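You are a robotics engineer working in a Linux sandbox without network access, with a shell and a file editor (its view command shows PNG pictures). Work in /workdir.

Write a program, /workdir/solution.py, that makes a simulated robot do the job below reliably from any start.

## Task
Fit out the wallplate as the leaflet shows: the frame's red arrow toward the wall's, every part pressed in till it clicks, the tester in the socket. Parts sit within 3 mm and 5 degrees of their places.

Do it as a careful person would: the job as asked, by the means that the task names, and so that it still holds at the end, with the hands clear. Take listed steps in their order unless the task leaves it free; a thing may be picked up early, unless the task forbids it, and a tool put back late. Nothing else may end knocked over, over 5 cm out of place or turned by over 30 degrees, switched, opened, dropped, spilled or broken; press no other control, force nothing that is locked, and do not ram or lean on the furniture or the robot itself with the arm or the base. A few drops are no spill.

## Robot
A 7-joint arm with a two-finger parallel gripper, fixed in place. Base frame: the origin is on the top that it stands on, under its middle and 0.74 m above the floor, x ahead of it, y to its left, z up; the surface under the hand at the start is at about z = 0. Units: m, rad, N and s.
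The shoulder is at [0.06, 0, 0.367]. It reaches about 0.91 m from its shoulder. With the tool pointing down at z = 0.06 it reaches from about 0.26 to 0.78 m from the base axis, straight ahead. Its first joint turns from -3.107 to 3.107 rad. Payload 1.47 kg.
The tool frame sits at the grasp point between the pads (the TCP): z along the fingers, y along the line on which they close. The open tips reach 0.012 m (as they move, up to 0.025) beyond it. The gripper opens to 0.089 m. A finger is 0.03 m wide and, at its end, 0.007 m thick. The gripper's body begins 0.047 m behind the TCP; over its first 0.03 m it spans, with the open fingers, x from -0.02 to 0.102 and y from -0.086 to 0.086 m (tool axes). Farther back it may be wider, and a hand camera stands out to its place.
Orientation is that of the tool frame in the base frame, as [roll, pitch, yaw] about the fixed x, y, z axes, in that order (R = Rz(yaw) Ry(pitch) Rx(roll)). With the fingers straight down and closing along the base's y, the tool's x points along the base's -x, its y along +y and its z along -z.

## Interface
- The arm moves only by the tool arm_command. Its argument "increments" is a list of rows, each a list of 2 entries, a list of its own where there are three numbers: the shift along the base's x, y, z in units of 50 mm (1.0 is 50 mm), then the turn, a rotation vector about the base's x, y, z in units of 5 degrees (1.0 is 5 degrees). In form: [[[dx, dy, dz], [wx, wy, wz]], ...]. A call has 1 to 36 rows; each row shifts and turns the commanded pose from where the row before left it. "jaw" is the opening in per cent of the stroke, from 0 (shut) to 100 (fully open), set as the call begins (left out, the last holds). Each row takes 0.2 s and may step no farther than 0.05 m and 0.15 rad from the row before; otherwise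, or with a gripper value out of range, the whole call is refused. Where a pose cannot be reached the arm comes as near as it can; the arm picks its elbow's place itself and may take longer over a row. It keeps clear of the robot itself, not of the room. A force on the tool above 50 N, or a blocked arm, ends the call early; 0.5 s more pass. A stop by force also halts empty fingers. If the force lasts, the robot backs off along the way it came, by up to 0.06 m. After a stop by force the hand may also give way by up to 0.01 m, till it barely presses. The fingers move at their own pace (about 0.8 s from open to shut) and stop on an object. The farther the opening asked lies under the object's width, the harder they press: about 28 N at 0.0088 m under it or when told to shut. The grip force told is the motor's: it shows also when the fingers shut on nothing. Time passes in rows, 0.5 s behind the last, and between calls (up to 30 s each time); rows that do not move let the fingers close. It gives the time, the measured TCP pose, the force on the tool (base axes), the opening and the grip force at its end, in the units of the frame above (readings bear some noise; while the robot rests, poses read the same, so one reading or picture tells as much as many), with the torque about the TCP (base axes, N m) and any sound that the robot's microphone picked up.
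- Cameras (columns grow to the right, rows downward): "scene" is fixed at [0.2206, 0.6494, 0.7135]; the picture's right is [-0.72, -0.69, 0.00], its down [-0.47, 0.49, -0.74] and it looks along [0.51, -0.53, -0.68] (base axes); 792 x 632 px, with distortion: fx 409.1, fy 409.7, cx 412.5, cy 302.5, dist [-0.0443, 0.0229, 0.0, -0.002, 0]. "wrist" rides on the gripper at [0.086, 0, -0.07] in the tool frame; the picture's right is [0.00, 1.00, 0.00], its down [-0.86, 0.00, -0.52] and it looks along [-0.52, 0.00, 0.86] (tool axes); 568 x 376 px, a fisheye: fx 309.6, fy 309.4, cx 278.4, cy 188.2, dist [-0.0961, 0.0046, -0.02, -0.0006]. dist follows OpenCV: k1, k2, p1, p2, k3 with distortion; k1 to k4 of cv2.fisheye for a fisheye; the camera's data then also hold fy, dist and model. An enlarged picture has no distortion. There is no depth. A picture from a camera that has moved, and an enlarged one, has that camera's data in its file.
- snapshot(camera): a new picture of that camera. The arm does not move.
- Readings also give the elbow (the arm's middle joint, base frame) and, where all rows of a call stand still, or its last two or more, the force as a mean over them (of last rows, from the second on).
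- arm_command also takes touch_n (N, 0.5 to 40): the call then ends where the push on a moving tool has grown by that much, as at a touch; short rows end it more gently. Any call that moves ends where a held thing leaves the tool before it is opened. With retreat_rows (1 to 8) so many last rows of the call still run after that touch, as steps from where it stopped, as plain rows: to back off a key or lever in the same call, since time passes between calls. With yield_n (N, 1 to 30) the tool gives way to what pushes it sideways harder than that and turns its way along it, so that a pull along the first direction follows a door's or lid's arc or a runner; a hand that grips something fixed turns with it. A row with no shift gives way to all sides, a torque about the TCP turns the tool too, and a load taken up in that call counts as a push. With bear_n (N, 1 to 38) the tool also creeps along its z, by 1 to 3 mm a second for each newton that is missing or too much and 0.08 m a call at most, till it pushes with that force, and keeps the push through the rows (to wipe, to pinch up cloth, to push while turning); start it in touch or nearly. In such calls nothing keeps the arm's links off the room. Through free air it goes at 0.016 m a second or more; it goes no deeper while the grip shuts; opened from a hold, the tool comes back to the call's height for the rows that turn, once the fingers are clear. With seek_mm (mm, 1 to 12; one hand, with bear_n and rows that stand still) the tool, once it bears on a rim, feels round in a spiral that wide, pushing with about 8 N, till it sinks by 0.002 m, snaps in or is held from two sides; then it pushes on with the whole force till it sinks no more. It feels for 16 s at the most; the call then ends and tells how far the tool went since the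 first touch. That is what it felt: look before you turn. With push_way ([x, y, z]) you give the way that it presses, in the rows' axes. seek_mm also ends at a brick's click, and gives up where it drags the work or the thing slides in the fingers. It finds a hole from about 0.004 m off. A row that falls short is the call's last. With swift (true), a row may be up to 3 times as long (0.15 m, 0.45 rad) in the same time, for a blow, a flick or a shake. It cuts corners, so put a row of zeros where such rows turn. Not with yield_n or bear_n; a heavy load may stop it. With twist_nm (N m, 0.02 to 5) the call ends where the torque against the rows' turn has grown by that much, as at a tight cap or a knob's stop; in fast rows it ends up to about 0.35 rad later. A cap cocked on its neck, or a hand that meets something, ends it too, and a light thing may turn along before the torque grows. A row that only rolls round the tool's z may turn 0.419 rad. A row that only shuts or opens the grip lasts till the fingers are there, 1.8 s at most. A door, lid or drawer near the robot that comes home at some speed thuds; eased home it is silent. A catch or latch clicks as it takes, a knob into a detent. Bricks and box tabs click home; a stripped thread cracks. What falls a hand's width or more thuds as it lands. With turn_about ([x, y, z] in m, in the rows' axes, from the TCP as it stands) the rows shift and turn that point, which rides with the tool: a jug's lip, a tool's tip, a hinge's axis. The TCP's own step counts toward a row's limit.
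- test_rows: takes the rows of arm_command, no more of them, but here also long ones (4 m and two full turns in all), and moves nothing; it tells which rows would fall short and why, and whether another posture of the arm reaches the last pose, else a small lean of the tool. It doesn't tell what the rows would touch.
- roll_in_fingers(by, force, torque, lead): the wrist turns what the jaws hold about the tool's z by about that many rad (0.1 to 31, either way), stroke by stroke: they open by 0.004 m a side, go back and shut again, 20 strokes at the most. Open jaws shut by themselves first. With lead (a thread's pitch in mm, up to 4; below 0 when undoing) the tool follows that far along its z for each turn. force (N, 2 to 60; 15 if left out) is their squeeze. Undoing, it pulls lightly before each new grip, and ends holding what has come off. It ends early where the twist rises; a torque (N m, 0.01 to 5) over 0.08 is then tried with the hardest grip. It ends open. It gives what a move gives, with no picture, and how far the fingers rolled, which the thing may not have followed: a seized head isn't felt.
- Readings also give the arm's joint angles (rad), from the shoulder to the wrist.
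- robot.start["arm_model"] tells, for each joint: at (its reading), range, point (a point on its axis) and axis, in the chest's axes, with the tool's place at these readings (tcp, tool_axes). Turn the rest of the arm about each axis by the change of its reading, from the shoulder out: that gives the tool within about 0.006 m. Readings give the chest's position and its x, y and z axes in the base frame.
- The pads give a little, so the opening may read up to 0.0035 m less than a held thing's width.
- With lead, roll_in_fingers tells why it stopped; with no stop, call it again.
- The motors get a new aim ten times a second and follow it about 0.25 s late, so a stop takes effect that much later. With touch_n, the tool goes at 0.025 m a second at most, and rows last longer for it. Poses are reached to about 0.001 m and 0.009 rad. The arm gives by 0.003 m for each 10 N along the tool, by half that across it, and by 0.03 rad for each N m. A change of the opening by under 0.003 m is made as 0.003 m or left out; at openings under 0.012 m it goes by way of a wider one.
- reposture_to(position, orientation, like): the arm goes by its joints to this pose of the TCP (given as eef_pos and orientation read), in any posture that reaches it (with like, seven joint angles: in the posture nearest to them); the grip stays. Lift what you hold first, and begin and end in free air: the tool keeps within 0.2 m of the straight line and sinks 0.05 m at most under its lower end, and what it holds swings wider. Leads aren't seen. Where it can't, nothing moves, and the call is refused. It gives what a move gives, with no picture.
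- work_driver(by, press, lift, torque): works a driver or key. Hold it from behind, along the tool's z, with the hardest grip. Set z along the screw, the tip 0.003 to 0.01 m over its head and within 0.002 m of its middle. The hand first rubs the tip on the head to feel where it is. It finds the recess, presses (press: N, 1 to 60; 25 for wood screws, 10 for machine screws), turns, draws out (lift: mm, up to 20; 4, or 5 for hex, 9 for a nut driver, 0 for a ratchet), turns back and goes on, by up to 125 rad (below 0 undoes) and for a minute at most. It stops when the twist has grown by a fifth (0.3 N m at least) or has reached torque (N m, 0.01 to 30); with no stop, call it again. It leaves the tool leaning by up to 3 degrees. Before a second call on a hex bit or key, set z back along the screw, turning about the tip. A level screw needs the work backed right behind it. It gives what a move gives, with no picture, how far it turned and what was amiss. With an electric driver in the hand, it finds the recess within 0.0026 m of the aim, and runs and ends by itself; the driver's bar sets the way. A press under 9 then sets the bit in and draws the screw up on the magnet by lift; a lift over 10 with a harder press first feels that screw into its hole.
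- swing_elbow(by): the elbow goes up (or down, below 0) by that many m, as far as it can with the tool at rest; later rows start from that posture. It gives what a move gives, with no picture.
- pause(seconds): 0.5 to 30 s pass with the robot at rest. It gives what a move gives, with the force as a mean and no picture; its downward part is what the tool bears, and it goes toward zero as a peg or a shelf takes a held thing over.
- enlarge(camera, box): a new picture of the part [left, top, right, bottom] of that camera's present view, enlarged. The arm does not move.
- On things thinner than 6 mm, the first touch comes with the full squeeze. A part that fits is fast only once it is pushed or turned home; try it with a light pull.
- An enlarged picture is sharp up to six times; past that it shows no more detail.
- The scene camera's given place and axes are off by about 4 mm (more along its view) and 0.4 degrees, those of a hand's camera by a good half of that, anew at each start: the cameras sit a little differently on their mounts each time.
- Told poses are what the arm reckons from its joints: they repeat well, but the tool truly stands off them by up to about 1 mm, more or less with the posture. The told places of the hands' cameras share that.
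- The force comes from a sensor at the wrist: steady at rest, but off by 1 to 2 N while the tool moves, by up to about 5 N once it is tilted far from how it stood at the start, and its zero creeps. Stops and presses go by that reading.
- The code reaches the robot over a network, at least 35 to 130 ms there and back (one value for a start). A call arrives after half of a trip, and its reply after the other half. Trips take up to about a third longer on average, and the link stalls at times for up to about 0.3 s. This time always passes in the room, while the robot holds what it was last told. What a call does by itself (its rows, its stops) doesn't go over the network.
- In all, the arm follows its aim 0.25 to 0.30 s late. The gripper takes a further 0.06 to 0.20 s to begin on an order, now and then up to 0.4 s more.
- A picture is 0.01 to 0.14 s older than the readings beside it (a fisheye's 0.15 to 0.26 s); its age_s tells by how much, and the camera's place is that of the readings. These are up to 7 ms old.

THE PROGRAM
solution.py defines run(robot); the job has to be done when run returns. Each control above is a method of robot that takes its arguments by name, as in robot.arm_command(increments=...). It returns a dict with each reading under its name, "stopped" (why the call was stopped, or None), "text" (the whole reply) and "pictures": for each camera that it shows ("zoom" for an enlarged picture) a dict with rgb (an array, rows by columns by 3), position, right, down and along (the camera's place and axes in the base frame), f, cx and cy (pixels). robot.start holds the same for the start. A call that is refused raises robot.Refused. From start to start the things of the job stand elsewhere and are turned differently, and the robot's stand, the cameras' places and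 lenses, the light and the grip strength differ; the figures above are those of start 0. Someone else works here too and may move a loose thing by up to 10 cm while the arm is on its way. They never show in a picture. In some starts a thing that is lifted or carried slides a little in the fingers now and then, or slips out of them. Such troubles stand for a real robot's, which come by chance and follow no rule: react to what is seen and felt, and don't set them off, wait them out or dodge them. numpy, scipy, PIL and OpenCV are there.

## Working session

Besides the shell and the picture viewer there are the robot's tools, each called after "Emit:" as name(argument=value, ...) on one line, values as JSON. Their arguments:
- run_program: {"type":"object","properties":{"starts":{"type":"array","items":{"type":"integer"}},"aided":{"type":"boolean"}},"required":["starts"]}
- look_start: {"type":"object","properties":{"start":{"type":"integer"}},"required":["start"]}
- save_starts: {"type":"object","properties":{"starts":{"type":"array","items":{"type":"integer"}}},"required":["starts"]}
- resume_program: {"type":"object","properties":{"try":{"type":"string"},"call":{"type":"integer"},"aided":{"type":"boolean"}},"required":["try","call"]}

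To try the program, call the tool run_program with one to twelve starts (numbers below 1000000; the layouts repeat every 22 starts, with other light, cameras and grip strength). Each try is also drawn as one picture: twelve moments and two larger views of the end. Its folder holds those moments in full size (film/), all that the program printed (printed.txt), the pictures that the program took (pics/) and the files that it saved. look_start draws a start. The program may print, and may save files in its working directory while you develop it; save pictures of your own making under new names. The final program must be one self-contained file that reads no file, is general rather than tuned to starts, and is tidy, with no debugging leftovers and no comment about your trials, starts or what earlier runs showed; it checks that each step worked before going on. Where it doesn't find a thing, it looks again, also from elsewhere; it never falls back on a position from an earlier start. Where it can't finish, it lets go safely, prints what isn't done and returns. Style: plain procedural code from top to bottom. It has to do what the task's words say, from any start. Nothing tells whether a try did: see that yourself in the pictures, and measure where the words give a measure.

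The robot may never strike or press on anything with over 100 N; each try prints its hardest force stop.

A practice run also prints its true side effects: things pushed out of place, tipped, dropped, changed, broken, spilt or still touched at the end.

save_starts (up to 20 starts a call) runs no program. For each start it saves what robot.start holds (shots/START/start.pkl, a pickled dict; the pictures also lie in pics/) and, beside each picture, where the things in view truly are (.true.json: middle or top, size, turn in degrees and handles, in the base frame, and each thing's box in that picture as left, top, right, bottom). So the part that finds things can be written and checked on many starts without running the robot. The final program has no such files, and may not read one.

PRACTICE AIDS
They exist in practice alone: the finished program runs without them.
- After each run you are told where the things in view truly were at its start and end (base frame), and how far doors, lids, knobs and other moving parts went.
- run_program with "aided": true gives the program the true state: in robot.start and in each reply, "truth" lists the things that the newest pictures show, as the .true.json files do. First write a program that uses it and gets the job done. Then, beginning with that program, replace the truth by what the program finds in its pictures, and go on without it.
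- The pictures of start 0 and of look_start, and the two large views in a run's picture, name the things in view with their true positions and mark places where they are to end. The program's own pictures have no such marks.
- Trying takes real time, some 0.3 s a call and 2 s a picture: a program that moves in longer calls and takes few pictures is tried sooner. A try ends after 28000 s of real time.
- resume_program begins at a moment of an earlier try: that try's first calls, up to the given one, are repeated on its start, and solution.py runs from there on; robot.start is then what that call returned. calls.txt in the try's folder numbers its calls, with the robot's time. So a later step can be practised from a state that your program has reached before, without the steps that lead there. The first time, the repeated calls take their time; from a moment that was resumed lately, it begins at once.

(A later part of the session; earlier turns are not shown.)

```bash
cd /workdir && cat s6_job.py
```

```text
# ---------------------------------------------------------------- finding things

LIKELY = 0.25
BOX_FLOOR = 4


def go_to_best(tools, costs, margin=15):
    """Travels to the cheapest of these tool poses that can be reached, and tells whether there was one."""
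    clear = hand_clear(tools, arm.gap, margin)
    if not clear.any():
        return False
    tools = tools[clear]
    joints, strains = postures(tools[:, None], [arm.joints] * len(tools))
    costs = np.array(costs)[clear] + strains
    return any(np.isfinite(costs[best]) and reach(tools[best], joints[best]) for best in np.argsort(costs)[:3])


def overlook(azimuth, radius, height):
    """A wide picture from high up: straight down, or back toward the robot when close to it. None if out of reach."""
    eye = moved(shift(x=60) @ turn(z=azimuth), np.array([(radius, 0, height)]))[0]
    if room.wall is not None:
        eye -= room.wall[:3, 1] * max(0, (eye - room.wall[:3, 3]) @ room.wall[:3, 1] - 170)
    tools = [shift(*eye) @ turn(z=azimuth + aside) @ turn(y=-31 * (radius > 400)) @ turn(x=180) @ shift(*-CAMERA[:3, 3])
             for aside in (0, 20, -20)]
    if not go_to_best(np.array(tools), (0, 1, 1)):
        return None
    return snapshot()


def look_at(centre, half, earlier=(), slant=15, side=UP):
    """An enlarged picture round a point, at about a slant from a side and unlike the earlier ones; or None."""
    outward = shift(*centre) @ turn(z=heading(centre - 60 * X))
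    tools = np.array([outward @ turn(x=aside, y=-lean) @ turn(z=roll) @ turn(x=180) @ shift(-25, 0, -90 - 0.6 * half)
                      for lean in (-20, 0, 20, 40, 55) for aside in (-25, 0, 25) for roll in range(0, 360, 45)])
    cameras = tools @ CAMERA
    costs = ((np.degrees(np.arccos(unit(cameras[:, :3, 3] - centre) @ unit(side))) - slant) / 15) ** 2
    for pic in earlier:
        costs += 5 * np.exp(-(np.linalg.norm(turned(inverse(pic.told) @ cameras), axis=1) / 60) ** 2)
    return close_up(centre, half) if go_to_best(tools, costs) else None


def views_round(centre, half):
    """Enlarged pictures of the space round a point, from all round; none if there is no place to look from."""
    pics = []
    while len(pics) < 4 and (pic := look_at(centre, half, pics, slant=20)):
        pics.append(pic)
    return pics if len(pics) == 4 else []


def wall_places(pic):
    """The places at which a wide picture shows yellow, with white round it and the top round that."""
    balance_white(pic)
    prepare(pic)
    fits, seen = shown(pic, pic.fits, GRID + 35 * UP)
    shares = [cv2.GaussianBlur(fits[..., PAINT[paint]] * seen, (0, 0), size / CELL)
              for paint, size in (("yellow", 25), ("white", 60), ("top", 120))]
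    return peaks_of(np.prod(shares, axis=0) * (RADIUS < 800), 80, 0.015)[:2]


def spot_wall():
    """The wall's rough pose, and a picture of it from high up that is close enough to tell it from the leaflet's."""
    ahead = heading(arm.tool[:3, 3] - 60 * X)
    for aside in (0, 40, -40, 80, -80, 20, -20):
        for place in wall_places(pic) if (pic := overlook(ahead + aside, 480, 500)) else []:
            if overlook(heading(place - 60 * X), 480, 500):
                pics = [close_up(place + WALL_HEIGHT * UP, 170)]
                T, quality = recognise(pics, "wall", guesses_at("wall", place, rests("wall")), 40, [])
                T, margin = right_way_round(pics, "wall", T, [])
                log("spot", place, round(quality, 2), round(margin))  # DEV
                if quality > 0.15 and margin > 50:
                    return T, pics
    raise RuntimeError("the wall is nowhere to be seen")


def find_wall():
    """Finds the wall, and fits its pose and the camera's mount to close views from all round."""
    room.wall, pics = spot_wall()
    assume_clutter()
    pics += views_round(room.wall[:3, 3], 130)
    T, outline = refine(pics, SHAPES["wall"], room.wall, [], (5, 5, 0.03, 0.05, 0.05, 5),
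                        (20, 14, 10, 7, 5, 3, 2, 1.2, 0.8), calibrate=True)
    room.wall = right_way_round(pics, "wall", T, [])[0]
    log("wall", room.wall[:3, 3].round(1), turned(room.wall).round(2), round(outline, 2), eyes.fix[:3, 3].round(1), turned(eyes.fix).round(2))  # DEV
    if outline < 0.33 or len(pics) < 4:
        raise RuntimeError("the wall could not be measured")


def survey():
    """Maps the top round the wall."""
    ahead = heading(room.wall[:3, 3] - 60 * X)
    open_to(STROKE)
    pics = [overlook(ahead + aside, radius, 420) for aside, radius in
            ((-45, 370), (0, 370), (45, 370), (40, 480), (22, 620), (0, 550), (-25, 550), (-40, 480))]
    log("  survey", [pic is not None for pic in pics].count(True))  # DEV
    map_room([pic for pic in pics if pic is not None])


def forget(kind, T, pic):
    """Clears a part off the map, with whatever the picture shows to be bare top round it."""
    near = distances_to(middle_of(SHAPES[kind], T)) < SHAPES[kind].radius + 35
    prepare(pic)
    hidden = np.zeros_like(near)
    hidden[near] = cast(SHAPES[kind], T, eye_of(pic), unit(GRID[near] - eye_of(pic)))[1] >= 0
    gone = grown(hidden | (footprint(SHAPES[kind], T) > 0), 5) > 0
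    gone[near] |= bare_at([pic], GRID[near])
    room.clutter[gone] = 0
    room.paints[gone] = np.eye(len(PAINTS))[PAINT["top"]]
    redraw()


def checked(pics, kind, T, quality):
    """A recognised pose and how sure it is: not at all if another module fits better, or it is sunk in the top."""
    rivals = MODULES if kind in MODULES else [kind]
    best = max(rivals, key=lambda rival: sum(judge(pic, SHAPES[rival], T, known_things())[0] for pic in pics))
    log("  identify", kind, best, round(quality, 2), T[:3, 3].round(1), turned(T).round(0), len(pics))  # DEV
    return T, quality * (best == kind and moved(T, SHAPES[kind].corners)[:, 2].min() > -8)


def sure(kind, T, quality, views):
    """Whether a recognition will do. The knob has many lookalikes down on the top, and the large parts have none."""
    if kind == "knob":
        return quality > (0.55 if T[2, 3] > WALL_HEIGHT - 3 else 0.72 if views == 1 else 0.62)
    return quality > (0.62 if views == 1 else 0.35 if kind in LARGE else 0.43)


def identify(pics, kind, guesses, scope):
    return checked(pics, kind, *recognise(pics, kind, guesses, scope, known_things()))


def keyed(kind, T, pics):
    """Turns a part's pose the right way round, where that matters, with more pictures till it is plain."""
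    if kind not in ("frame", "tester", "knob") and (kind != "red" or T[2, 2] < 0.9):
        return T
    ends = T[:3, 2] * (1, 1, 0)
    for side in (UP - ends, UP + ends, UP - ends, None):
        T, margin = right_way_round(pics, kind, T, known_things())
        log("  margin", round(margin))  # DEV
        if margin > 22 or side is None:
            return T
        if pic := look_at(T[:3, 3], SHAPES[kind].radius + 30, pics, 10, side):
            pics = pics + [pic]
            T = refine(pics, SHAPES[kind], T, known_things(), (2, 2, 0.1, 0.2, 0.2, 2), (2, 1, 0.6))[0]


def examine(kind, places):
    """Looks for a part that rests on the top at each place, from elsewhere too if in doubt. Gives its pose, or None."""
    for place in places:
        pics = []
        while len(pics) < 3 and (pic := look_at(place + 12 * UP, SHAPES[kind].radius + 30, pics)):
            pics.append(pic)
            T, quality = identify(pics, kind, guesses_at(kind, place, rests(kind)), 20)
            if sure(kind, T, quality, len(pics)):
                forget(kind, T, pic)
                return keyed(kind, T, pics)
            if quality < LIKELY and (len(pics) > 1 or not arm.whim):
                break
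    return None


def search_round(kind, centre, scope):
    """Looks from all round for a part that may have fallen anyhow near a point. Gives its pose, or None.

    A large part that lies squarely on the wall changes few of its paints, so it is tried at the point itself too.
    """
    body = SHAPES[kind]
    if pics := views_round(centre, body.radius + scope):
        for place in [*strange_places(pics, body, centre, scope, known_things())] + [centre] * (kind in LARGE):
            T, quality = checked(pics, kind, *recognise_loose(pics, kind, place, known_things()))
            if sure(kind, T, quality, len(pics)):
                forget(kind, T, pics[0])
                return keyed(kind, T, pics)
    return None


def knob_on_white():
    """Looks for the knob on the wall's white face, where only its shading shows. Gives its pose, or None."""
    x, y = on_wall_axes()
    face, rims = (abs(x) < 100) & (abs(y) < 85), np.zeros(RADIUS.shape, np.float32)
    points = GRID[face] + (room.heights[face, None] + 8) * UP
    rims[face] = sum(rim_seen(pic, points, 11) for pic in views_round(room.wall[:3, 3], 125)) / 4
    log("  rims", [(p[:2].tolist(), round(float(under(rims, p)), 2)) for p in peaks_of(rims, 15, 0.5)[:4]])  # DEV
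    for place in peaks_of(rims, 15, 0.7)[:3]:
        place[2] = under(room.heights, place)
        pics = views_round(place + 8 * UP, 40)
        fits = [refine(pics, SHAPES["knob"], T, known_things(), (5, 5, 2, 3, 3, 10), (4, 3, 2, 1.5, 1, 0.6))
                for T in guesses_at("knob", place, rests("knob"))]
        T, outline = max(fits, key=lambda item: item[1])
        log("  faint", round(outline, 2), T[:3, 3].round(1), turned(T).round())  # DEV
        if outline > 0.6:
            return keyed("knob", T, pics)
    return None


def find(kind, count):
    """Looks for a part where it was last seen, if it has been, and then at so many likely places."""
    places = room.last_seen + likely_places(kind, rests(kind), count)
    if (T := examine(kind, places)) is not None:
        return T
    for place in places[:4]:
        if (T := search_round(kind, place + 20 * UP, 35)) is not None:
            return T
    raise RuntimeError(f"the {kind} part was not found")


def find_in_box():
    """The kind and pose of a part that lies in the wall's box, or None."""
    if not (pics := views_round(room.wall[:3, 3], 70)):
        raise RuntimeError("there is no place from which to look into the wall's box")
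    found = [(*identify(pics, kind, guesses_at(kind, (*place[:2], BOX_FLOOR), [way]), 15), kind)
             for kind in (*MODULES, "tester", "knob")
             for place in strange_places(pics, SHAPES[kind], room.wall[:3, 3] - 20 * UP, 48, known_things())[:1]
             for way in rests(kind)]
    T, quality, kind = max(found, key=lambda item: item[1], default=(None, 0, None))
    return (kind, T) if quality > LIKELY else None


# ---------------------------------------------------------------- handling

DOWN = [0, 0, -1]
TROUBLES = (RuntimeError, ValueError, cv2.error)


def last_look(kind, T):
    """A part's pose as it shows from the hand's place: by its edges, which glare spares, or else by its paints."""
    body = SHAPES[kind]
    pics = [close_up(middle_of(body, T), body.radius + 20)]
    seen, quality = refine(pics, body, T, known_things(), (3, 3, 0.03, 0.1, 0.1, 3), (3, 2, 1.5, 1, 0.6))
    log("  last", round(quality, 2), (seen - T)[:3, 3].round(1))  # DEV
    if quality < 0.6:
        seen, quality = max((seen, quality - 0.2), identify(pics, kind, [T], 10), key=lambda item: item[1])
    if quality < 0.33:
        raise RuntimeError(f"the {kind} part is no longer where it was")
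    return pose(T[:3, :3], seen[:3, 3]) if kind == "knob" and abs(T[2, 2]) > 0.99 else seen


def seen_in_hand(held):
    """The held part's pose in the tool frame as a new picture shows it, and the share of its outline that agrees."""
    body, T = SHAPES[held.kind], arm.tool @ held.seen
    pic = close_up(middle_of(body, T), body.radius + 15)
    T, outline = refine([pic], body, T, known_things(), (3, 0.5, 1.5, 0.5, 5, 1), (4, 2.5, 1.5, 1, 0.6),
                        arm.tool[:3, :3])
    return inverse(arm.tool) @ T, outline


def release(gap):
    """Opens the fingers and draws them back, slowly at first."""
    arm.held = None
    open_to(gap)
    clear = backed(arm.tool, BACK_OFF)
    follow([backed(arm.tool, distance) for distance in (1, 2, 4, 6, 9, 14)])
    slide(clear)


def pick(kind, T, grasp):
    """Takes a part after a last look at it, notes how it sits between the fingers, and lifts it."""
    width = grasp.pinch.width
    open_to(grasp.gap)
    travel(backed(grasp.tool, BACK_OFF), grasp.joints)
    T = last_look(kind, T)
    tool = T @ grasp.grip
    slide(tool, step=5, touch_n=4)
    if apart(arm.tool, tool) > 3:
        arm.balked.append(tool)
        log("  balked", (arm.tool - tool)[:3, 3].round(1), arm.joints.round(2))  # DEV
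        release(grasp.gap)
        raise RuntimeError(f"the fingers were stopped on their way to the {kind} part")
    stand_still(6, jaw=0)
    if not (15 if grasp.pinch.rough else max(width - 4, 1.5)) < arm.gap < width + 2:
        release(grasp.gap)
        raise RuntimeError(f"the fingers did not close on the {kind} part as they should")
    place = inverse(arm.tool) @ T
    place[1, 3] = inverse(grasp.grip)[1, 3]
    held = SimpleNamespace(kind=kind, width=arm.gap, grasp=grasp, lay=T, pose=place, seen=place)
    held.seen, held.outline = seen_in_hand(held)
    log("  picked", round(arm.gap, 1), "of", round(width, 1), (arm.tool - tool)[:3, 3].round(1), "bias", (held.seen - held.pose)[:3, 3].round(1), turned(held.seen @ inverse(held.pose)).round(1), round(held.outline, 2))  # DEV
    arm.held = held
    slide(raised(arm.tool, LIFT))


def check_hold():
    """Follows a small shift of the part between the fingers. Tells whether it still sits well enough."""
    held = arm.held
    seen, outline = seen_in_hand(held)
    now = seen @ inverse(held.seen) @ held.pose
    drift = np.linalg.norm((inverse(now) - held.grasp.grip)[:3, 3])
    log("  hold", round(outline, 2), (now - held.pose)[:3, 3].round(1), turned(now @ inverse(held.pose)).round(1))  # DEV
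    if outline < 0.5 * held.outline or drift > 5 or np.linalg.norm(turned(now @ held.grasp.grip)) > 8:
        return False
    held.pose, held.seen = now, seen
    return True


def set_down(move):
    """Lowers the held part at the move's goal till it touches, and lets go."""
    travel(move.run[0], move.joints)
    if not move.grasp.pinch.rough:
        check_hold()
    tool = move.goal @ inverse(arm.held.pose)
    slide(raised(tool, LIFT))
    slide(raised(tool, -8), step=2, touch_n=2)
    log("  set", (arm.tool - tool)[:3, 3].round(1))  # DEV
    release(move.gap)


def push_home(forces, lowest=0):
    """Pushes down harder and harder, till a click or a lowest height, and eases off. Tells whether it clicked."""
    snaps = arm.snaps
    for force in forces:
        if arm.snaps == snaps and arm.tool[2, 3] > lowest:
            stand_still(10, bear_n=force, push_way=DOWN)
            log("  push", force, (inverse(room.wall) @ arm.tool)[:3, 3].round(1), arm.snaps - snaps)  # DEV
    stand_still(8, bear_n=2, push_way=DOWN)
    return arm.snaps > snaps


def insert(move, seat):
    """Feels the held part into its seat, pushes it as far as is good for it, and lets go.

    A part that the fingers cannot take down into its seat is aimed closely over it, and let go there.
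    """
    travel(move.run[0], move.joints)
    for _ in range(2):
        if not check_hold():
            raise RuntimeError(f"the {seat.kind} part has slid in the fingers")
        tool = move.goal @ inverse(arm.held.pose)
        off = lambda: (inverse(room.wall)[:3, :3] @ (arm.tool - tool)[:3, 3]).round(1)  # DEV
        slide(raised(tool, seat.entry + 8))
        hook("hover", seat)  # DEV
        for _ in range(1 if seat.forces else 5):
            slide(raised(tool, seat.short), step=2, touch_n=3)
            log("  touch", off())  # DEV
            if np.hypot(*(arm.tool - tool)[:2, 3]) < 0.5:
                break
        for _ in range(2):
            if arm.tool[2, 3] - tool[2, 3] > seat.rim:
                stand_still(5, bear_n=5, seek_mm=3, push_way=DOWN)
                log("  seek", off())  # DEV
        if arm.tool[2, 3] - tool[2, 3] < seat.rim and np.hypot(*(arm.tool - tool)[:2, 3]) < 5:
            clicked = seat.forces and push_home(seat.forces, tool[2, 3] + seat.short)
            if clicked or arm.tool[2, 3] - tool[2, 3] < seat.firm:
                log("  eased", off())  # DEV
                return release(arm.held.width + seat.play)
        slide(raised(arm.tool, seat.entry + 15))
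    raise RuntimeError(f"the {seat.kind} part would not go into its seat")


def press(seat):
    """Presses a part that lies in its seat home with the fingertips. If it sticks, they rub it round a little."""
    place, line, gap = seat.press
    open_to(gap)
    tools = np.array([backed(room.wall @ seat.pose @ facing(-Z, sign * line, place), tip_reach(gap) + 35)
                      for sign in both(1)])
    if not go_to_best(tools, (0, 0), margin=2.5):
        raise RuntimeError(f"the {seat.kind} part is out of the fingertips' reach")
    level = arm.tool[2, 3] - 35
    slide(raised(arm.tool, -37), step=2, touch_n=3)
    log("  down", round(arm.tool[2, 3] - level, 1))  # DEV
    if arm.tool[2, 3] - level < seat.firm + 1 and not push_home([20]):
        for forces in ([20], [20, 30]):
            spiral = [shift(*turn(z=36 * k)[:3, 0] * min(1 + k / 10, 4, 35 - k)) @ arm.tool for k in range(36)]
            follow(spiral, bear_n=4, touch_n=15, push_way=DOWN)
            if push_home(forces):
                break
    release(gap)


def drag(move):
    """Sets the shut fingertips on a part and draws it along."""
    above, first, last = move.run
    open_to(0)
    travel(above, move.joints)
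    slide(raised(first, 8), step=5, touch_n=4)
    slide(raised(first, -4), step=1, touch_n=3)
    log("  down", (arm.tool - first)[:3, 3].round(1))  # DEV
    if apart(arm.tool, first) < 8:
        slide(last @ inverse(first) @ arm.tool, step=1.5, bear_n=5, push_way=DOWN)
        log("  dragged", (arm.tool - last)[:3, 3].round(1))  # DEV
    slide(backed(raised(arm.tool, 8), BACK_OFF))


def free_hand():
    """Lifts the hand, and puts what it holds down at a free spot, lying as it did."""
    slide(raised(arm.tool, np.clip(200 - arm.tool[2, 3], 0, LIFT if arm.held else BACK_OFF)))
    if held := arm.held:
        moves = resting_moves(held.kind, [held.grasp], grounded(SHAPES[held.kind], held.lay), arm.tool[:3, 3])
        if not moves:
            raise RuntimeError(f"there is no place to put the {held.kind} part down")
        set_down(moves[0])


def finish():
    """Ends with the hand empty and clear. As a last resort, what it holds is lowered and let go on the spot."""
    try:
        free_hand()
    except (*TROUBLES, arm.robot.Refused):
        if arm.held:
            arm.held = None
            slide(raised(arm.tool, -arm.tool[2, 3]), touch_n=2)
            release(arm.gap + 10)


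# ---------------------------------------------------------------- the job

def seat_for(kind, place, heights, press, turns=(0, 180), forces=(20, 30), play=9):
    """Where a part ends on the wall, the turns that it may have there, and how it goes in.

    Four heights over that place tell where the part may first touch (entry), has found its way in (rim), stands
    by itself (firm), and is taken at most while held (short). It is pushed with the forces and let go with some
    play between the fingers. Press is the place for the fingertips on it, their line of closing, and their opening.
    """
    entry, rim, firm, short = heights
    return SimpleNamespace(kind=kind, pose=shift(*place), entry=entry, rim=rim, firm=firm, short=short, press=press,
                           turns=turns, forces=forces, play=play)


def slot_for(kind, column, row):
    return seat_for(kind, (25 * column, 24.4 * row, 2.5), (31, 6, 5, -3), ((0, 5, 8.5), X, 26),
                    turns=(0,) if kind == "red" else (0, 180), play=9 if column < 0 else 3.5)


STEPS = [
    seat_for("frame", (0, 0, 2.5), (10, 5, 4, -3), ((0, 0, 0), Y, 80), turns=(0,)),
    slot_for("black", -1, -1), slot_for("yellow", -1, 0), slot_for("white", -1, 1),
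    slot_for("red", 1, -1), slot_for("white", 1, 0), slot_for("blue", 1, 1),
    seat_for("cover", (0, 0, 11), (20, 14, 14, 10.5), ((0, 0, 0), Y, 85), forces=()),
    seat_for("tester", (25, -24.4, 3), (28, 17.2, 10.5, 9.5), ((0, 0, 45), X, 12), turns=(0,), forces=(8, 11, 14, 18)),
    seat_for("knob", (25, 24.4, 12), (10, 5, 4, -3), ((0, 0, 15), Y, 0), turns=range(0, 360, 45)),
]


def in_seat(seat, T):
    """Whether a part at pose T lies in its seat, though perhaps not yet home."""
    off = inverse(room.wall @ seat.pose) @ T
    angles = [np.linalg.norm(turned(off @ turn(z=angle))) for angle in seat.turns]
    upright = off[2, 2] > 0.98 if seat.kind == "knob" else min(angles) < 10
    return upright and np.hypot(*off[:2, 3]) < 3 and off[2, 3] < seat.firm + 1


def bring(seat, T):
    """Takes a part from pose T into its seat with as many regrips as it needs. A cramped one is drawn out first."""
    kind = seat.kind
    for count in range(7):
        room.last_seen = [middle_of(SHAPES[kind], T) * (1, 1, 0)]
        move = next_move(kind, T, seat)
        log("  cost", move and round(move.cost, 1))  # DEV
        if move is None or (move.cost > CRAMPED and count < 2):
            move = drag_move(kind, T, open_places(kind, T)) or move or hemmed_move(kind, T, seat)
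        if move is None:
            raise RuntimeError(f"there is no way to take the {kind} part")
        log("  move", move.fits, round(move.cost, 1), "lean", round(lean_of(move.grasp.tool if move.grasp else move.run[0])), round(lean_of(move.run[1])), "gap", move.grasp and round(move.grasp.gap, 1), move.goal[:3, 3].round())  # DEV
        if move.grasp is None:
            drag(move)
        else:
            pick(kind, T, move.grasp)
            if move.fits:
                return insert(move, seat)
            set_down(move)
        way = np.linspace(middle_of(SHAPES[kind], move.goal) * (1, 1, 0), room.last_seen[0], 4)
        T = examine(kind, way[:1] if move.grasp else way)
        if T is None:
            raise RuntimeError(f"the {kind} part is not where it was left")
    raise RuntimeError(f"the {kind} part could not be turned to fit")


def clear_box():
    """Takes out whatever lies in the wall's box, first drawing it to the middle if it lies too near a side."""
    for _ in range(5):
        if not (found := find_in_box()):
            return
        kind, T = found
        move = next_move(kind, T, next(seat for seat in STEPS if seat.kind == kind), aside=True)
        log("  box", kind, move and round(move.cost, 1), (inverse(room.wall) @ T @ shift(*SHAPES[kind].middle))[:3, 3].round(1))  # DEV
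        if (move is None or move.cost > CRAMPED) and (way := drag_move(kind, T, [room.wall[:3, 3]])):
            drag(way)
        elif move:
            pick(kind, T, move.grasp)
            set_down(move)
            survey()
    raise RuntimeError("the wall's box could not be cleared")


def all_home():
    """Whether the clicks that were heard, less those undone, account for one part more than is fitted."""
    return arm.snaps - arm.pops > len(room.fitted)


def look_again(kind):
    """Frees the hand, and looks for a part where it last lay and round the wall. Gives its pose, or None."""
    free_hand()
    survey()
    T = examine(kind, room.last_seen)
    if T is None:
        T = search_round(kind, room.wall[:3, 3] + 20 * UP, 110)
    return knob_on_white() if T is None and kind == "knob" else T


def fit(seat):
    """Fits a part, starting afresh after each trouble. An earlier part that springs out is pressed home again."""
    snaps, pops, room.former, room.last_seen = arm.snaps, arm.pops, room.paints.copy(), []
    for attempt in range(10):
        arm.whim = np.clip(attempt - 1, 0, 3) / 2
        try:
            T = look_again(seat.kind) if attempt else None
            astray = T is not None and not in_seat(seat, T)
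            if T is not None and not astray:
                press(seat)
            if T is None and seat is STEPS[0]:
                clear_box()
            if astray or arm.snaps == snaps:
                bring(seat, find(seat.kind, 6 + 2 * attempt) if T is None else T)
            for other in STEPS[len(room.fitted)::-1]:
                if not all_home() and (other is seat or arm.pops > pops):
                    press(other)
        except (*TROUBLES, arm.robot.Refused) as trouble:
            print(f"Trouble with the {seat.kind} part: {trouble}.")
        if all_home():
            room.fitted.append((SHAPES[seat.kind], room.wall @ seat.pose))
            return redraw()
    raise RuntimeError(f"the {seat.kind} part did not click home")


def get_bearings():
    """Finds the wall and maps the top round it, starting afresh after a trouble."""
    for attempt in range(3):
        room.wall, eyes.fix, arm.whim = None, np.eye(4), attempt / 2
        assume_clutter()
        try:
            slide(raised(arm.tool, max(0, 340 - arm.tool[2, 3])))
            find_wall()
            return survey()
        except (*TROUBLES, arm.robot.Refused) as trouble:
            print(f"Trouble with the wall: {trouble}.")
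    raise RuntimeError("the wall was not found")


def run(robot):
    arm.robot = robot
    read_model(robot.start)
    note(robot.start)
    try:
        get_bearings()
        for seat in STEPS:
            checkpoint(seat)  # DEV
            fit(seat)
        print("The wallplate is fitted out.")
    except (*TROUBLES, robot.Refused) as trouble:
        print(f"Stopped: {trouble}. Not fitted:", ", ".join(seat.kind for seat in STEPS[len(room.fitted):]))
    finish()
```

```bash
cd /workdir && cat s3_room.py s4_arm.py
```

```text
# ---------------------------------------------------------------- the map of the room

CELL = 2.5
GRID = np.stack(np.meshgrid(np.arange(-300, 950, CELL), np.arange(-900, 900, CELL), [0], indexing="ij"), -1)[:, :, 0]
GRID = GRID.astype(np.float32)
RADIUS = np.hypot(GRID[..., 0] - 60, GRID[..., 1])
FROM_MAST = np.hypot(GRID[..., 0] + 95, GRID[..., 1] - 170)
PLATE = (abs(GRID[..., 0]) < 142) & (abs(GRID[..., 1] - 45) < 177)
STAND = np.select([FROM_MAST < 40, RADIUS < 70, PLATE], [800, 430, 100]).astype(np.float32)
LOOSE_HEIGHT, LEAFLET_HEIGHT = 100, 280

# Former holds the paints as they were when the work on the present part began.
room = SimpleNamespace(wall=None, fitted=[], clutter=None, table=None, paints=None, heights=None, layers={},
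                       former=None, last_seen=[])


def known_things():
    return [(SHAPES["wall"], room.wall)] + room.fitted


def grown(cells, margin):
    """Spreads each cell's value over an octagon of about that radius."""
    straight = round(0.4 * margin / CELL)
    cells = cv2.dilate(cells.astype(np.float32), np.ones((2 * straight + 1,) * 2))
    return cv2.dilate(cells, cv2.getStructuringElement(cv2.MORPH_CROSS, (3, 3)),
                      iterations=round(margin / CELL) - straight)


def under(cells, points):
    """The map's values under points."""
    index = np.clip(((points[..., :2] - GRID[0, 0, :2]) / CELL + 0.5).astype(int), 0, np.array(cells.shape[:2]) - 1)
    return cells[index[..., 0], index[..., 1]]


def distances_to(point):
    """Each cell's distance from the place under a point."""
    return np.hypot(GRID[..., 0] - point[0], GRID[..., 1] - point[1])


def peaks_of(cells, radius, least):
    """The places at which the map's values are highest within a radius, and over a least value; the highest first."""
    places = GRID[(np.float32(cells) >= grown(cells, radius)) & (cells > least)].astype(float)
    return list(places[np.argsort(-under(cells, places))])


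def footprint(body, T):
    """A body's height over each cell."""
    heights = np.zeros(RADIUS.shape, np.float32)
    eye = middle_of(body, T) + 5000 * UP
    near = distances_to(eye) < body.radius + CELL
    rays = unit(GRID[near] + T[2, 3] * UP - eye)
    heights[near] = np.maximum(eye[2] + cast(body, T, eye, rays)[0] * rays[:, 2], 0)
    return heights


def redraw():
    """Puts the clutter, the robot's stand, the wall and the fitted parts into one height map."""
    things = [footprint(*thing) for thing in known_things()] if room.wall is not None else []
    room.heights, room.layers = np.max([room.clutter, STAND] + things, axis=0), {}


def layer(margin):
    """The height map with everything that stands on the top made larger by a margin."""
    if margin not in room.layers:
        room.layers[margin] = grown(room.heights + margin * (room.heights > 0), margin)
    return room.layers[margin]


def on_wall_axes():
    """Each cell's x and y in the wall's frame."""
    return np.moveaxis(moved(inverse(room.wall), GRID)[..., :2], -1, 0)


def assume_clutter():
    """Takes the top as covered all over, with leaflets that lean back anywhere beyond the wall."""
    beyond = on_wall_axes()[1] - 165 if room.wall is not None else RADIUS - 250
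    room.clutter = np.clip(2.2 * beyond, LOOSE_HEIGHT, LEAFLET_HEIGHT).astype(np.float32)
    redraw()


def spot_costs(kind):
    """How poor a place each cell is for a part, and the room that it has there.

    A good place has room round it and is in easy reach, with no edge near and nothing tall in a leaning hand's way.
    """
    space, inland, leeway = (cv2.distanceTransform(np.uint8(cells), cv2.DIST_L2, 5) * CELL for cells in
                             (room.table & (room.heights == 0), room.table, room.heights < LOOSE_HEIGHT))
    space -= SHAPES[kind].radius
    return (np.maximum(0, 70 - space) / 25 + np.maximum(0, abs(RADIUS - 490) - 80) / 40
            + np.maximum(0, 200 - inland) / 80 + np.maximum(0, 200 - leeway) / 80), space


def shown(pic, image, points):
    """An image's values where points show in a picture, and which points show there beside the hand."""
    at, inside = pixels(pic, points)
    index = np.where(inside[..., None], at + 0.5, 0).astype(int)
    return image[index[..., 1], index[..., 0]], inside & (pic.blind[index[..., 1], index[..., 0]] == 0)


def prepare(pic):
    """Notes a picture's paints, and where the top and the hand show in it."""
    pic.fits = paint_fits(blurred(pic, 1.2))
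    pic.bare = cv2.erode(np.uint8(pic.fits[..., PAINT["top"]] > 0.95), np.ones((3, 3))) > 0
    pic.blind = np.zeros(pic.bare.shape, np.uint8)
    for part in pic.hand.solids[:-2]:
        outline = pixels(pic, moved(pic.told @ inverse(CAMERA), part.corners))[0]
        cv2.fillConvexPoly(pic.blind, cv2.convexHull(outline.astype(np.int32)), 1)
    pic.blind = cv2.dilate(pic.blind, np.ones((15, 15)))


def bare_at(pics, points):
    """Whether some picture shows the bare top at or behind each point."""
    return np.any([np.logical_and(*shown(pic, pic.bare, points)) for pic in pics], axis=0)


def map_room(pics):
    """Carves the height map from pictures taken all round, and notes the paints that show over each cell."""
    for pic in pics:
        prepare(pic)
    bare = bare_at(pics, GRID)
    wide = cv2.morphologyEx(np.uint8(bare), cv2.MORPH_OPEN, np.ones((15, 15)))
    hull = cv2.fillConvexPoly(np.zeros_like(wide), cv2.convexHull(cv2.findNonZero(wide)), 1)
    room.table = cv2.erode(hull, np.ones((7, 7))) > 0
    x, y = on_wall_axes()
    assume_clutter()
    room.clutter[bare | (~room.table & (y < 150)) | ((abs(x) < 104) & (abs(y) < 89))] = 0
    for height in (4, 8, 12, 16, 21, 26, 32, 40, 50, 65, 80, 100, 130, 160, 200):
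        doubt = room.table & (room.clutter > height)
        room.clutter[doubt] = np.where(bare_at(pics, GRID[doubt] + height * UP), height, room.clutter[doubt])
    room.clutter = cv2.medianBlur(room.clutter, 3)
    room.clutter[room.clutter < 6] = 0
    redraw()
    room.paints = paints_from_above(pics)


def paints_from_above(pics):
    """How well each paint fits what lies over each cell, by the pictures that look down on it most steeply."""
    covered = room.table & (grown(room.clutter, 10) > 0) & (STAND == 0)
    points = GRID[covered] + 12 * UP
    bare = np.eye(len(PAINTS), dtype=np.float32)[PAINT["top"]]
    fits, weights = 1e-6 * bare, 1e-6
    for pic in pics:
        values, seen = shown(pic, pic.fits, points)
        rays = unit(points - eye_of(pic))
        seen &= cast_all(known_things(), eye_of(pic), rays)[0] > np.linalg.norm(points - eye_of(pic), axis=1)
        weight = (seen * rays[:, 2] ** 16)[:, None]
        fits, weights = fits + weight * values, weights + weight
    paints = np.tile(bare, (*RADIUS.shape, 1))
    paints[covered] = fits / weights
    return paints


def likely_places(kind, ways, count):
    """The places on the map that look most like a part with the bare top round it and are near the wall.

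    Glare can make a dark face grey, and a likeness in one paint counts for less than one in several.
    A low thing that was not there before the part got lost comes first, whatever it looks like.
    """
    body = SHAPES[kind]
    span = round((body.radius + 12) / CELL)
    x, y = np.mgrid[-span:span + 1, -span:span + 1] * CELL
    rays = unit(np.c_[x.ravel(), y.ravel(), np.full(x.size, -5000)])
    paints = np.ascontiguousarray(np.moveaxis(room.paints, -1, 0))
    paints[PAINT["dark"]] = np.maximum(paints[PAINT["dark"]], 0.6 * paints[PAINT["grey"]])
    best = np.zeros(RADIUS.shape, np.float32)
    for T in guesses_at(kind, (0, 0, 0), ways):
        drawn = cast(body, T, 5000 * UP, rays)[1].reshape(x.shape)
        masks = {p: drawn == p for p in np.unique(drawn[drawn >= 0]) if (drawn == p).sum() > 0.1 * (drawn >= 0).sum()}
        masks[PAINT["top"]] = grown(drawn >= 0, 10) > grown(drawn >= 0, 2.5)
        shares = [cv2.filter2D(paints[p], -1, np.float32(mask / mask.sum())) for p, mask in masks.items()]
        best = np.maximum(best, np.prod(shares, axis=0) * shares[-1] ** 2 * (1 if len(masks) > 2 else 0.5))
    changed = np.delete(room.paints - room.former, PAINT["top"], axis=2).max(2) * (grown(room.clutter, 10) < 70)
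    best += 3 * cv2.GaussianBlur(np.maximum(changed, 0), (0, 0), body.radius / 3 / CELL) ** 2
    best *= ((grown(room.clutter, 10) > 0) & (RADIUS < 920)) / (1 + (np.hypot(*on_wall_axes()) / 500) ** 6)
    return peaks_of(best, body.radius, 0.005)[:count]


# ---------------------------------------------------------------- the arm

STROKE = 88.8
BACK_OFF, LIFT = 70, 28
FOLDED = 2.75
STILL = [[0, 0, 0], [0, 0, 0]]
DICE = np.random.default_rng(0)
WRIST_FLOOR = grown(STAND + 85 * (STAND > 0), 85)

# Whim is how much chance enters the choice of views and grasps, so that one that failed is not taken for ever.
# Balked are the tool poses that the fingers set out for and did not get to.
arm = SimpleNamespace(robot=None, model=None, lens=None, tool=None, joints=None, gap=None, held=None,
                      snaps=0, pops=0, whim=0, balked=[])


def read_model(start):
    """Takes in the arm's joints and the hand camera's lens."""
    model, chest = start["arm_model"], np.array(start["chest position"])
    points, axes = 1000 * (model["point"] + chest), unit(model["axis"])
    twists = np.zeros((7, 4, 4))
    twists[:, :3, :3], twists[:, :3, 3] = np.cross(np.eye(3), axes[:, None]), np.cross(points, axes)
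    tool = facing(model["tool_axes"][2], model["tool_axes"][1], 1000 * (model["tcp"] + chest))
    arm.model = SimpleNamespace(at=np.array(model["at"]), limits=np.array(model["range"]).T, points=points,
                                axes=axes, twists=twists, tool=tool)
    arm.lens = picture(start["pictures"]["wrist"], STROKE)


def links(joints):
    """The tool's pose, and a point on each joint's axis with its direction, for an array of postures."""
    model = arm.model
    angles = (joints - model.at)[..., None, None]
    frames = np.eye(4) + np.sin(angles) * model.twists + (1 - np.cos(angles)) * (model.twists @ model.twists)
    for j in range(1, 7):
        frames[:, j] = frames[:, j - 1] @ frames[:, j]
    points, axes = (np.einsum("njab,jb->nja", frames[..., :3, :3], v) for v in (model.points, model.axes))
    return frames[:, 6] @ model.tool, points + frames[..., :3, 3], axes


def solve(tools, joints, rounds):
    """Postures near the given ones that reach tool poses, and whether each does."""
    for _ in range(rounds):
        at, points, axes = links(joints)
        spin = np.cross(at[:, :3, :3], tools[:, :3, :3], axis=1).sum(2) / 2
        sine = np.linalg.norm(spin, axis=1) + 1e-9
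        angle = np.arctan2(sine, ((at[:, :3, :3] * tools[:, :3, :3]).sum((1, 2)) - 1) / 2)
        miss = np.c_[(tools - at)[:, :3, 3] / 300, spin * (angle / sine)[:, None]]
        slopes = np.concatenate([np.cross(axes, at[:, None, :3, 3] - points) / 300, axes], 2)
        step = (slopes @ np.linalg.solve(slopes.swapaxes(1, 2) @ slopes + 2e-3 * np.eye(6), miss[..., None]))[..., 0]
        step /= np.maximum(1, abs(step).max(1, keepdims=True) / 0.4)
        joints = np.clip(joints + step, arm.model.limits[0] + 0.15, arm.model.limits[1] - 0.15)
    return joints, np.linalg.norm(miss, axis=1) < 0.003


@lru_cache(maxsize=None)
def hand_points(gap):
    """Points on the fingers with their links, and points on the gripper's body and camera."""
    hand = hand_shape(gap)
    points = np.vstack([hand.corners, hand.marks, CAMERA_BODY.corners, CAMERA_BODY.marks])
    points = points[np.unique(np.round(points / 5), axis=0, return_index=True)[1]].astype(np.float32)
    return points[points[:, 2] > -35], points[points[:, 2] <= -35]


def above_map(points, margin):
    """Whether all the points of each set lie over the height map, by a margin."""
    return (points[..., 2] > under(layer(margin), points)).all(-1)


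def hand_clear(tools, gap, margin):
    """Whether the hand keeps a margin from everything at each pose; its body keeps a wider one."""
    fingers, body = (moved(tools.astype(np.float32), points) for points in hand_points(round(gap)))
    return above_map(fingers, margin) & above_map(body, margin + 5) & (body[..., 2].min(-1) > 10)


def distance_to(points, start, end):
    """The least distance of each set of points from a stretch of line."""
    run, offsets = (end - start)[:, None], points - start[:, None]
    share = np.clip((offsets * run).sum(-1) / (run * run).sum(-1), 0, 1)
    return np.linalg.norm(offsets - share[..., None] * run, axis=-1).min(-1)


def arm_clear(joints):
    """Whether forearm and wrist keep off the room, and the hand off the arm, in each posture."""
    tools, points, axes = links(joints)
    shoulder, elbow, wrist = points[:, 1], points[:, 3], points[:, 5]
    forearm = wrist - 300 * axes[:, 4]
    cuff = moved(tools, np.array([(0, 0, -200.0), (0, 0, -250)]))
    bones = np.concatenate([np.linspace(wrist, forearm, 7, axis=1), elbow[:, None], cuff], 1)
    hand = moved(tools, np.vstack([CAMERA_BODY.corners[::2], hand_shape(60).corners[::7]]))
    return (above_map(bones, 60) & (bones[..., 2].min(1) > 70) & (wrist[:, 2] > under(WRIST_FLOOR, wrist))
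            & (distance_to(hand, wrist, forearm) > 55) & (distance_to(hand, shoulder, elbow) > 90))


def postures(runs, starts, sloth=0.15):
    """For each run of tool poses, the best posture at its first from which the arm can follow it, and a cost.

    Sloth is the cost of each radian from the run's start posture. The cost is infinite where there is no posture.
    """
    seeds = np.array([(0, 0.2, 0, 1.6, roll, 1.2, twist) for roll in (0, -1.4, 1.4) for twist in (0, -2, 2)]
                     + [(swing, -0.5, -swing, 2.4, 0, 1.2, 0) for swing in both(0.8)])
    joints = np.tile(seeds, (len(runs), 1))
    runs, starts = (np.repeat(values, len(seeds), axis=0) for values in (runs, starts))
    joints[:, 0] += np.arctan2(runs[:, 0, 1, 3], runs[:, 0, 0, 3] - 60)
    joints, good = solve(runs[:, 0], joints, 35)
    costs = sloth * abs(joints - starts).max(1) + abs(joints) @ [0, 0, 0.3, 0, 0.15, 0, 0.05]
    costs += np.where(good, arm.whim * DICE.uniform(-1, 1, len(costs) // len(seeds)).repeat(len(seeds)), np.inf)
    costs += np.maximum(0, 165 - under(FROM_MAST, links(joints)[1][:, 2])) / 40
    index = np.flatnonzero(good)
    for k in range(runs.shape[1]):
        later, good = solve(runs[index, k], joints[index], 10)
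        swing = abs(later - joints[index]).max(1, initial=0)
        costs[index] += np.where(good & arm_clear(later) & (swing < 0.9), swing ** 2, np.inf)
        costs[index] += 2 * np.maximum(0, 0.35 - abs(later[:, 5])) + 2 * np.maximum(0, later[:, 3] - FOLDED)
    best = costs.reshape(-1, len(seeds)).argmin(1) + np.arange(0, len(costs), len(seeds))
    return joints[best], costs[best]


def through(stops, step, stride=np.inf):
    """Postures that lead through the given ones, without the first: a step apart at most, and the tool a stride."""
    stops = np.array(stops)
    runs = np.linalg.norm(np.diff(links(stops)[0][:, :3, 3], axis=0), axis=1)
    counts = np.maximum(abs(np.diff(stops, axis=0)).max(1) / step, runs / stride).astype(int) + 2
    return np.vstack([np.linspace(a, b, count)[1:] for a, b, count in zip(stops, stops[1:], counts)])


def moving_points():
    """Points on the hand and on what it holds, in the tool frame."""
    held = [moved(arm.held.pose, SHAPES[arm.held.kind].marks[::3])] if arm.held else []
    return np.vstack([*hand_points(round(arm.gap)), *held])


def way_clear(joints, margin):
    """Whether the arm, and what it holds, keep a margin along these postures. It may begin in a cramped one."""
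    points, easy = moved(links(joints)[0], moving_points()), arm_clear(joints)
    return above_map(points, margin).all() and points[..., 2].min() > margin and easy[easy.argmax():].all()


def carrying_way(goal):
    """Postures that carry the held part low over the open top, where a fall does it least harm; or None."""
    middle = middle_of(SHAPES[arm.held.kind], arm.held.pose)
    first, last = moved(links(np.array([arm.joints, goal]))[0], middle[None])[:, 0] * (1, 1, 0)
    strides = 1 + int(max(np.linalg.norm(last - first) / 40, abs(goal - arm.joints).max() / 0.4))
    share = np.linspace(0, 1, 3 * strides + 1)[:, None]
    joints = arm.joints + share * (goal - arm.joints)
    tools = links(joints)[0]
    tools[:, :3, 3] = -tools[:, :3, :3] @ middle
    points, harm, tracks = moved(tools, moving_points()), 1 + spot_costs(arm.held.kind)[0], []
    for bend in itertools.product(*[np.linspace(-16, 16, 9) * strides] * 2, [0]):
        track = first + share * (last - first) + 4 * share * (1 - share) * bend
        ground = under(layer(15), points + track[:, None])
        for floor in LIFT * np.array([1, 2, 4]):
            track = np.c_[track[:, :2], ndimage.maximum_filter1d((np.maximum(ground, floor) - points[..., 2]).max(1), 7)]
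            times = 10 + np.linalg.norm(np.gradient(track, axis=0), axis=1)
            tracks.append((-(times * track[:, 2] * under(harm, track)).sum(), track[::3]))
    for _, track in ranked(tracks):
        stops, good = solve(np.array([shift(*place) for place in track]) @ tools[::3], joints[::3], 20)
        if good.all() and way_clear(through(stops, 0.04), 7.5) and way_clear(through([stops[-1], goal], 0.04), 2.5):
            return [arm.joints, *stops, goal]
    return None


def find_way(goal):
    """Postures that lead from the present one to a goal, as low as leaves room; None if there is no way."""
    ends = np.array([arm.joints, goal])
    lifts = (0, 50, 120, 220, 330)
    lifted = [solve(shift(z=lift) @ links(ends)[0], ends, 20)[0] for lift in lifts]
    pairs = sorted(itertools.product(range(len(lifts)), repeat=2), key=lambda pair: sum(pair) + max(pair))
    for margin, (a, b) in itertools.product((30, 15, 5), pairs):
        stops = [lifted[a][0], lifted[b][1]]
        if way_clear(through(stops, 0.04), margin) and way_clear(through([stops[1], goal], 0.04), 2.5):
            return [arm.joints] * (a > 0) + stops + [goal] * (b > 0)
    return None


def note(reading):
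    """Takes in the arm's readings. If what it held has gone, notes where, and raises."""
    arm.tool = pose(Rotation.from_euler("xyz", reading["orientation"]).as_matrix(), 1000 * np.array(reading["eef_pos"]))
    arm.joints, arm.gap = np.array(reading["joint angles"]), 1000 * reading["grip_width"]
    heard = str(reading.get("heard"))
    arm.snaps, arm.pops = arm.snaps + heard.count("snap"), arm.pops + heard.count("pop")
    if arm.held and arm.gap < max(arm.held.width - 12, 1.5):
        held, arm.held = arm.held, None
        room.last_seen.append(middle_of(SHAPES[held.kind], arm.tool @ held.pose) * (1, 1, 0))
        log("  fell from", middle_of(SHAPES[held.kind], arm.tool @ held.pose).round())  # DEV
        raise RuntimeError(f"the {held.kind} part slipped out of the fingers")
    return reading


def follow(tools, **options):
    """Moves the tool through poses, a row for each."""
    rows = [[((b - a)[:3, 3] / 50).tolist(), (turned(b @ inverse(a)) / 5).tolist()]
            for a, b in zip([arm.tool, *tools], tools)]
    return note(arm.robot.arm_command(increments=rows, **options))


def slide(tool, step=20, **options):
    """Moves the tool straight to a pose, in rows of at most a step."""
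    run, spin = (tool - arm.tool)[:3, 3], turned(tool @ inverse(arm.tool))
    count = min(36, 1 + int(max(np.linalg.norm(run) / step, np.linalg.norm(spin) / 5)))
    return follow([pose((turn(*spin * share) @ arm.tool)[:3, :3], arm.tool[:3, 3] + run * share)
                   for share in np.arange(1, count + 1) / count], **options)


def stand_still(rows, **options):
    return note(arm.robot.arm_command(increments=[STILL] * rows, **options))


def open_to(gap):
    stand_still(5, jaw=min(100, 100 * gap / STROKE))


def apart(a, b):
    """How far two poses are apart, counting a degree as a millimetre."""
    return np.linalg.norm([*(a - b)[:3, 3], *turned(a @ inverse(b))])


def unfold():
    """Draws the hand out and up if there is room, since a tightly folded arm may be unable to go any other way."""
    tool = shift(*60 * unit((arm.tool[:3, 3] - 60 * X) * (1, 1, 0)) + 30 * UP) @ arm.tool
    if arm.joints[3] > FOLDED and above_map(moved(np.linspace(arm.tool, tool, 5)[1:], moving_points()), 5).all():
        slide(tool)


def swing_to(tool, joints):
    """Takes the arm to a nearby posture by its joints or, where that is refused, by rows. Tells if it got there."""
    angles = Rotation.from_matrix(tool[:3, :3]).as_euler("xyz")
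    try:
        reading = note(arm.robot.reposture_to(position=(tool[:3, 3] / 1000).tolist(), orientation=angles.tolist(),
                                              like=joints.tolist()))
    except arm.robot.Refused:
        reading = follow([*links(np.linspace(arm.joints, joints, 31)[1:])[0], tool])
    if apart(arm.tool, tool) < 15:
        return abs(arm.joints - joints).max() < 0.5
    unfold()
    if reading["stopped"] and "body" not in reading["stopped"]:
        raise RuntimeError("the arm was stopped on its way")
    return False


def reach(tool, goal):
    """Takes the arm to a tool pose in a posture, round whatever is in the way, and tells whether it got there.

    It plans anew if the arm strays. A part is carried in short strides, which gather little speed.
    """
    for _ in range(4):
        stops = (arm.held and carrying_way(goal)) or find_way(goal)
        if stops is None:
            break
        steps = through(stops, 0.8, 60 if arm.held else np.inf)
        for joints, target in zip(steps, [*links(steps)[0][:-1], tool]):
            if not swing_to(target, joints):
                log("  strayed", (arm.joints - joints).round(1))  # DEV
                break
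        if apart(arm.tool, tool) < 8:
            return True
    return False


def travel(tool, goal):
    if not reach(tool, goal):
        raise RuntimeError("the arm found no way to its aim")


def snapshot():
    note(arm.robot.pause(seconds=0.5))
    return picture(arm.robot.snapshot(camera="wrist")["pictures"]["wrist"], arm.gap)


def close_up(centre, half):
    """An enlarged picture of the space round a point."""
    note(arm.robot.pause(seconds=0.5))
    arm.lens.told = arm.tool @ CAMERA
    size = np.array(arm.lens.rgb.shape[1::-1])
    span = half * arm.lens.focus[0] / np.linalg.norm(centre - eye_of(arm.lens))
    at = np.clip(pixels(arm.lens, centre[None])[0][0], 0, size)
    box = [int(v) for corner in (at - span, at + span) for v in np.clip(corner, 0, size)]
    return picture(arm.robot.enlarge(camera="wrist", box=box)["pictures"]["zoom"], arm.gap)
```

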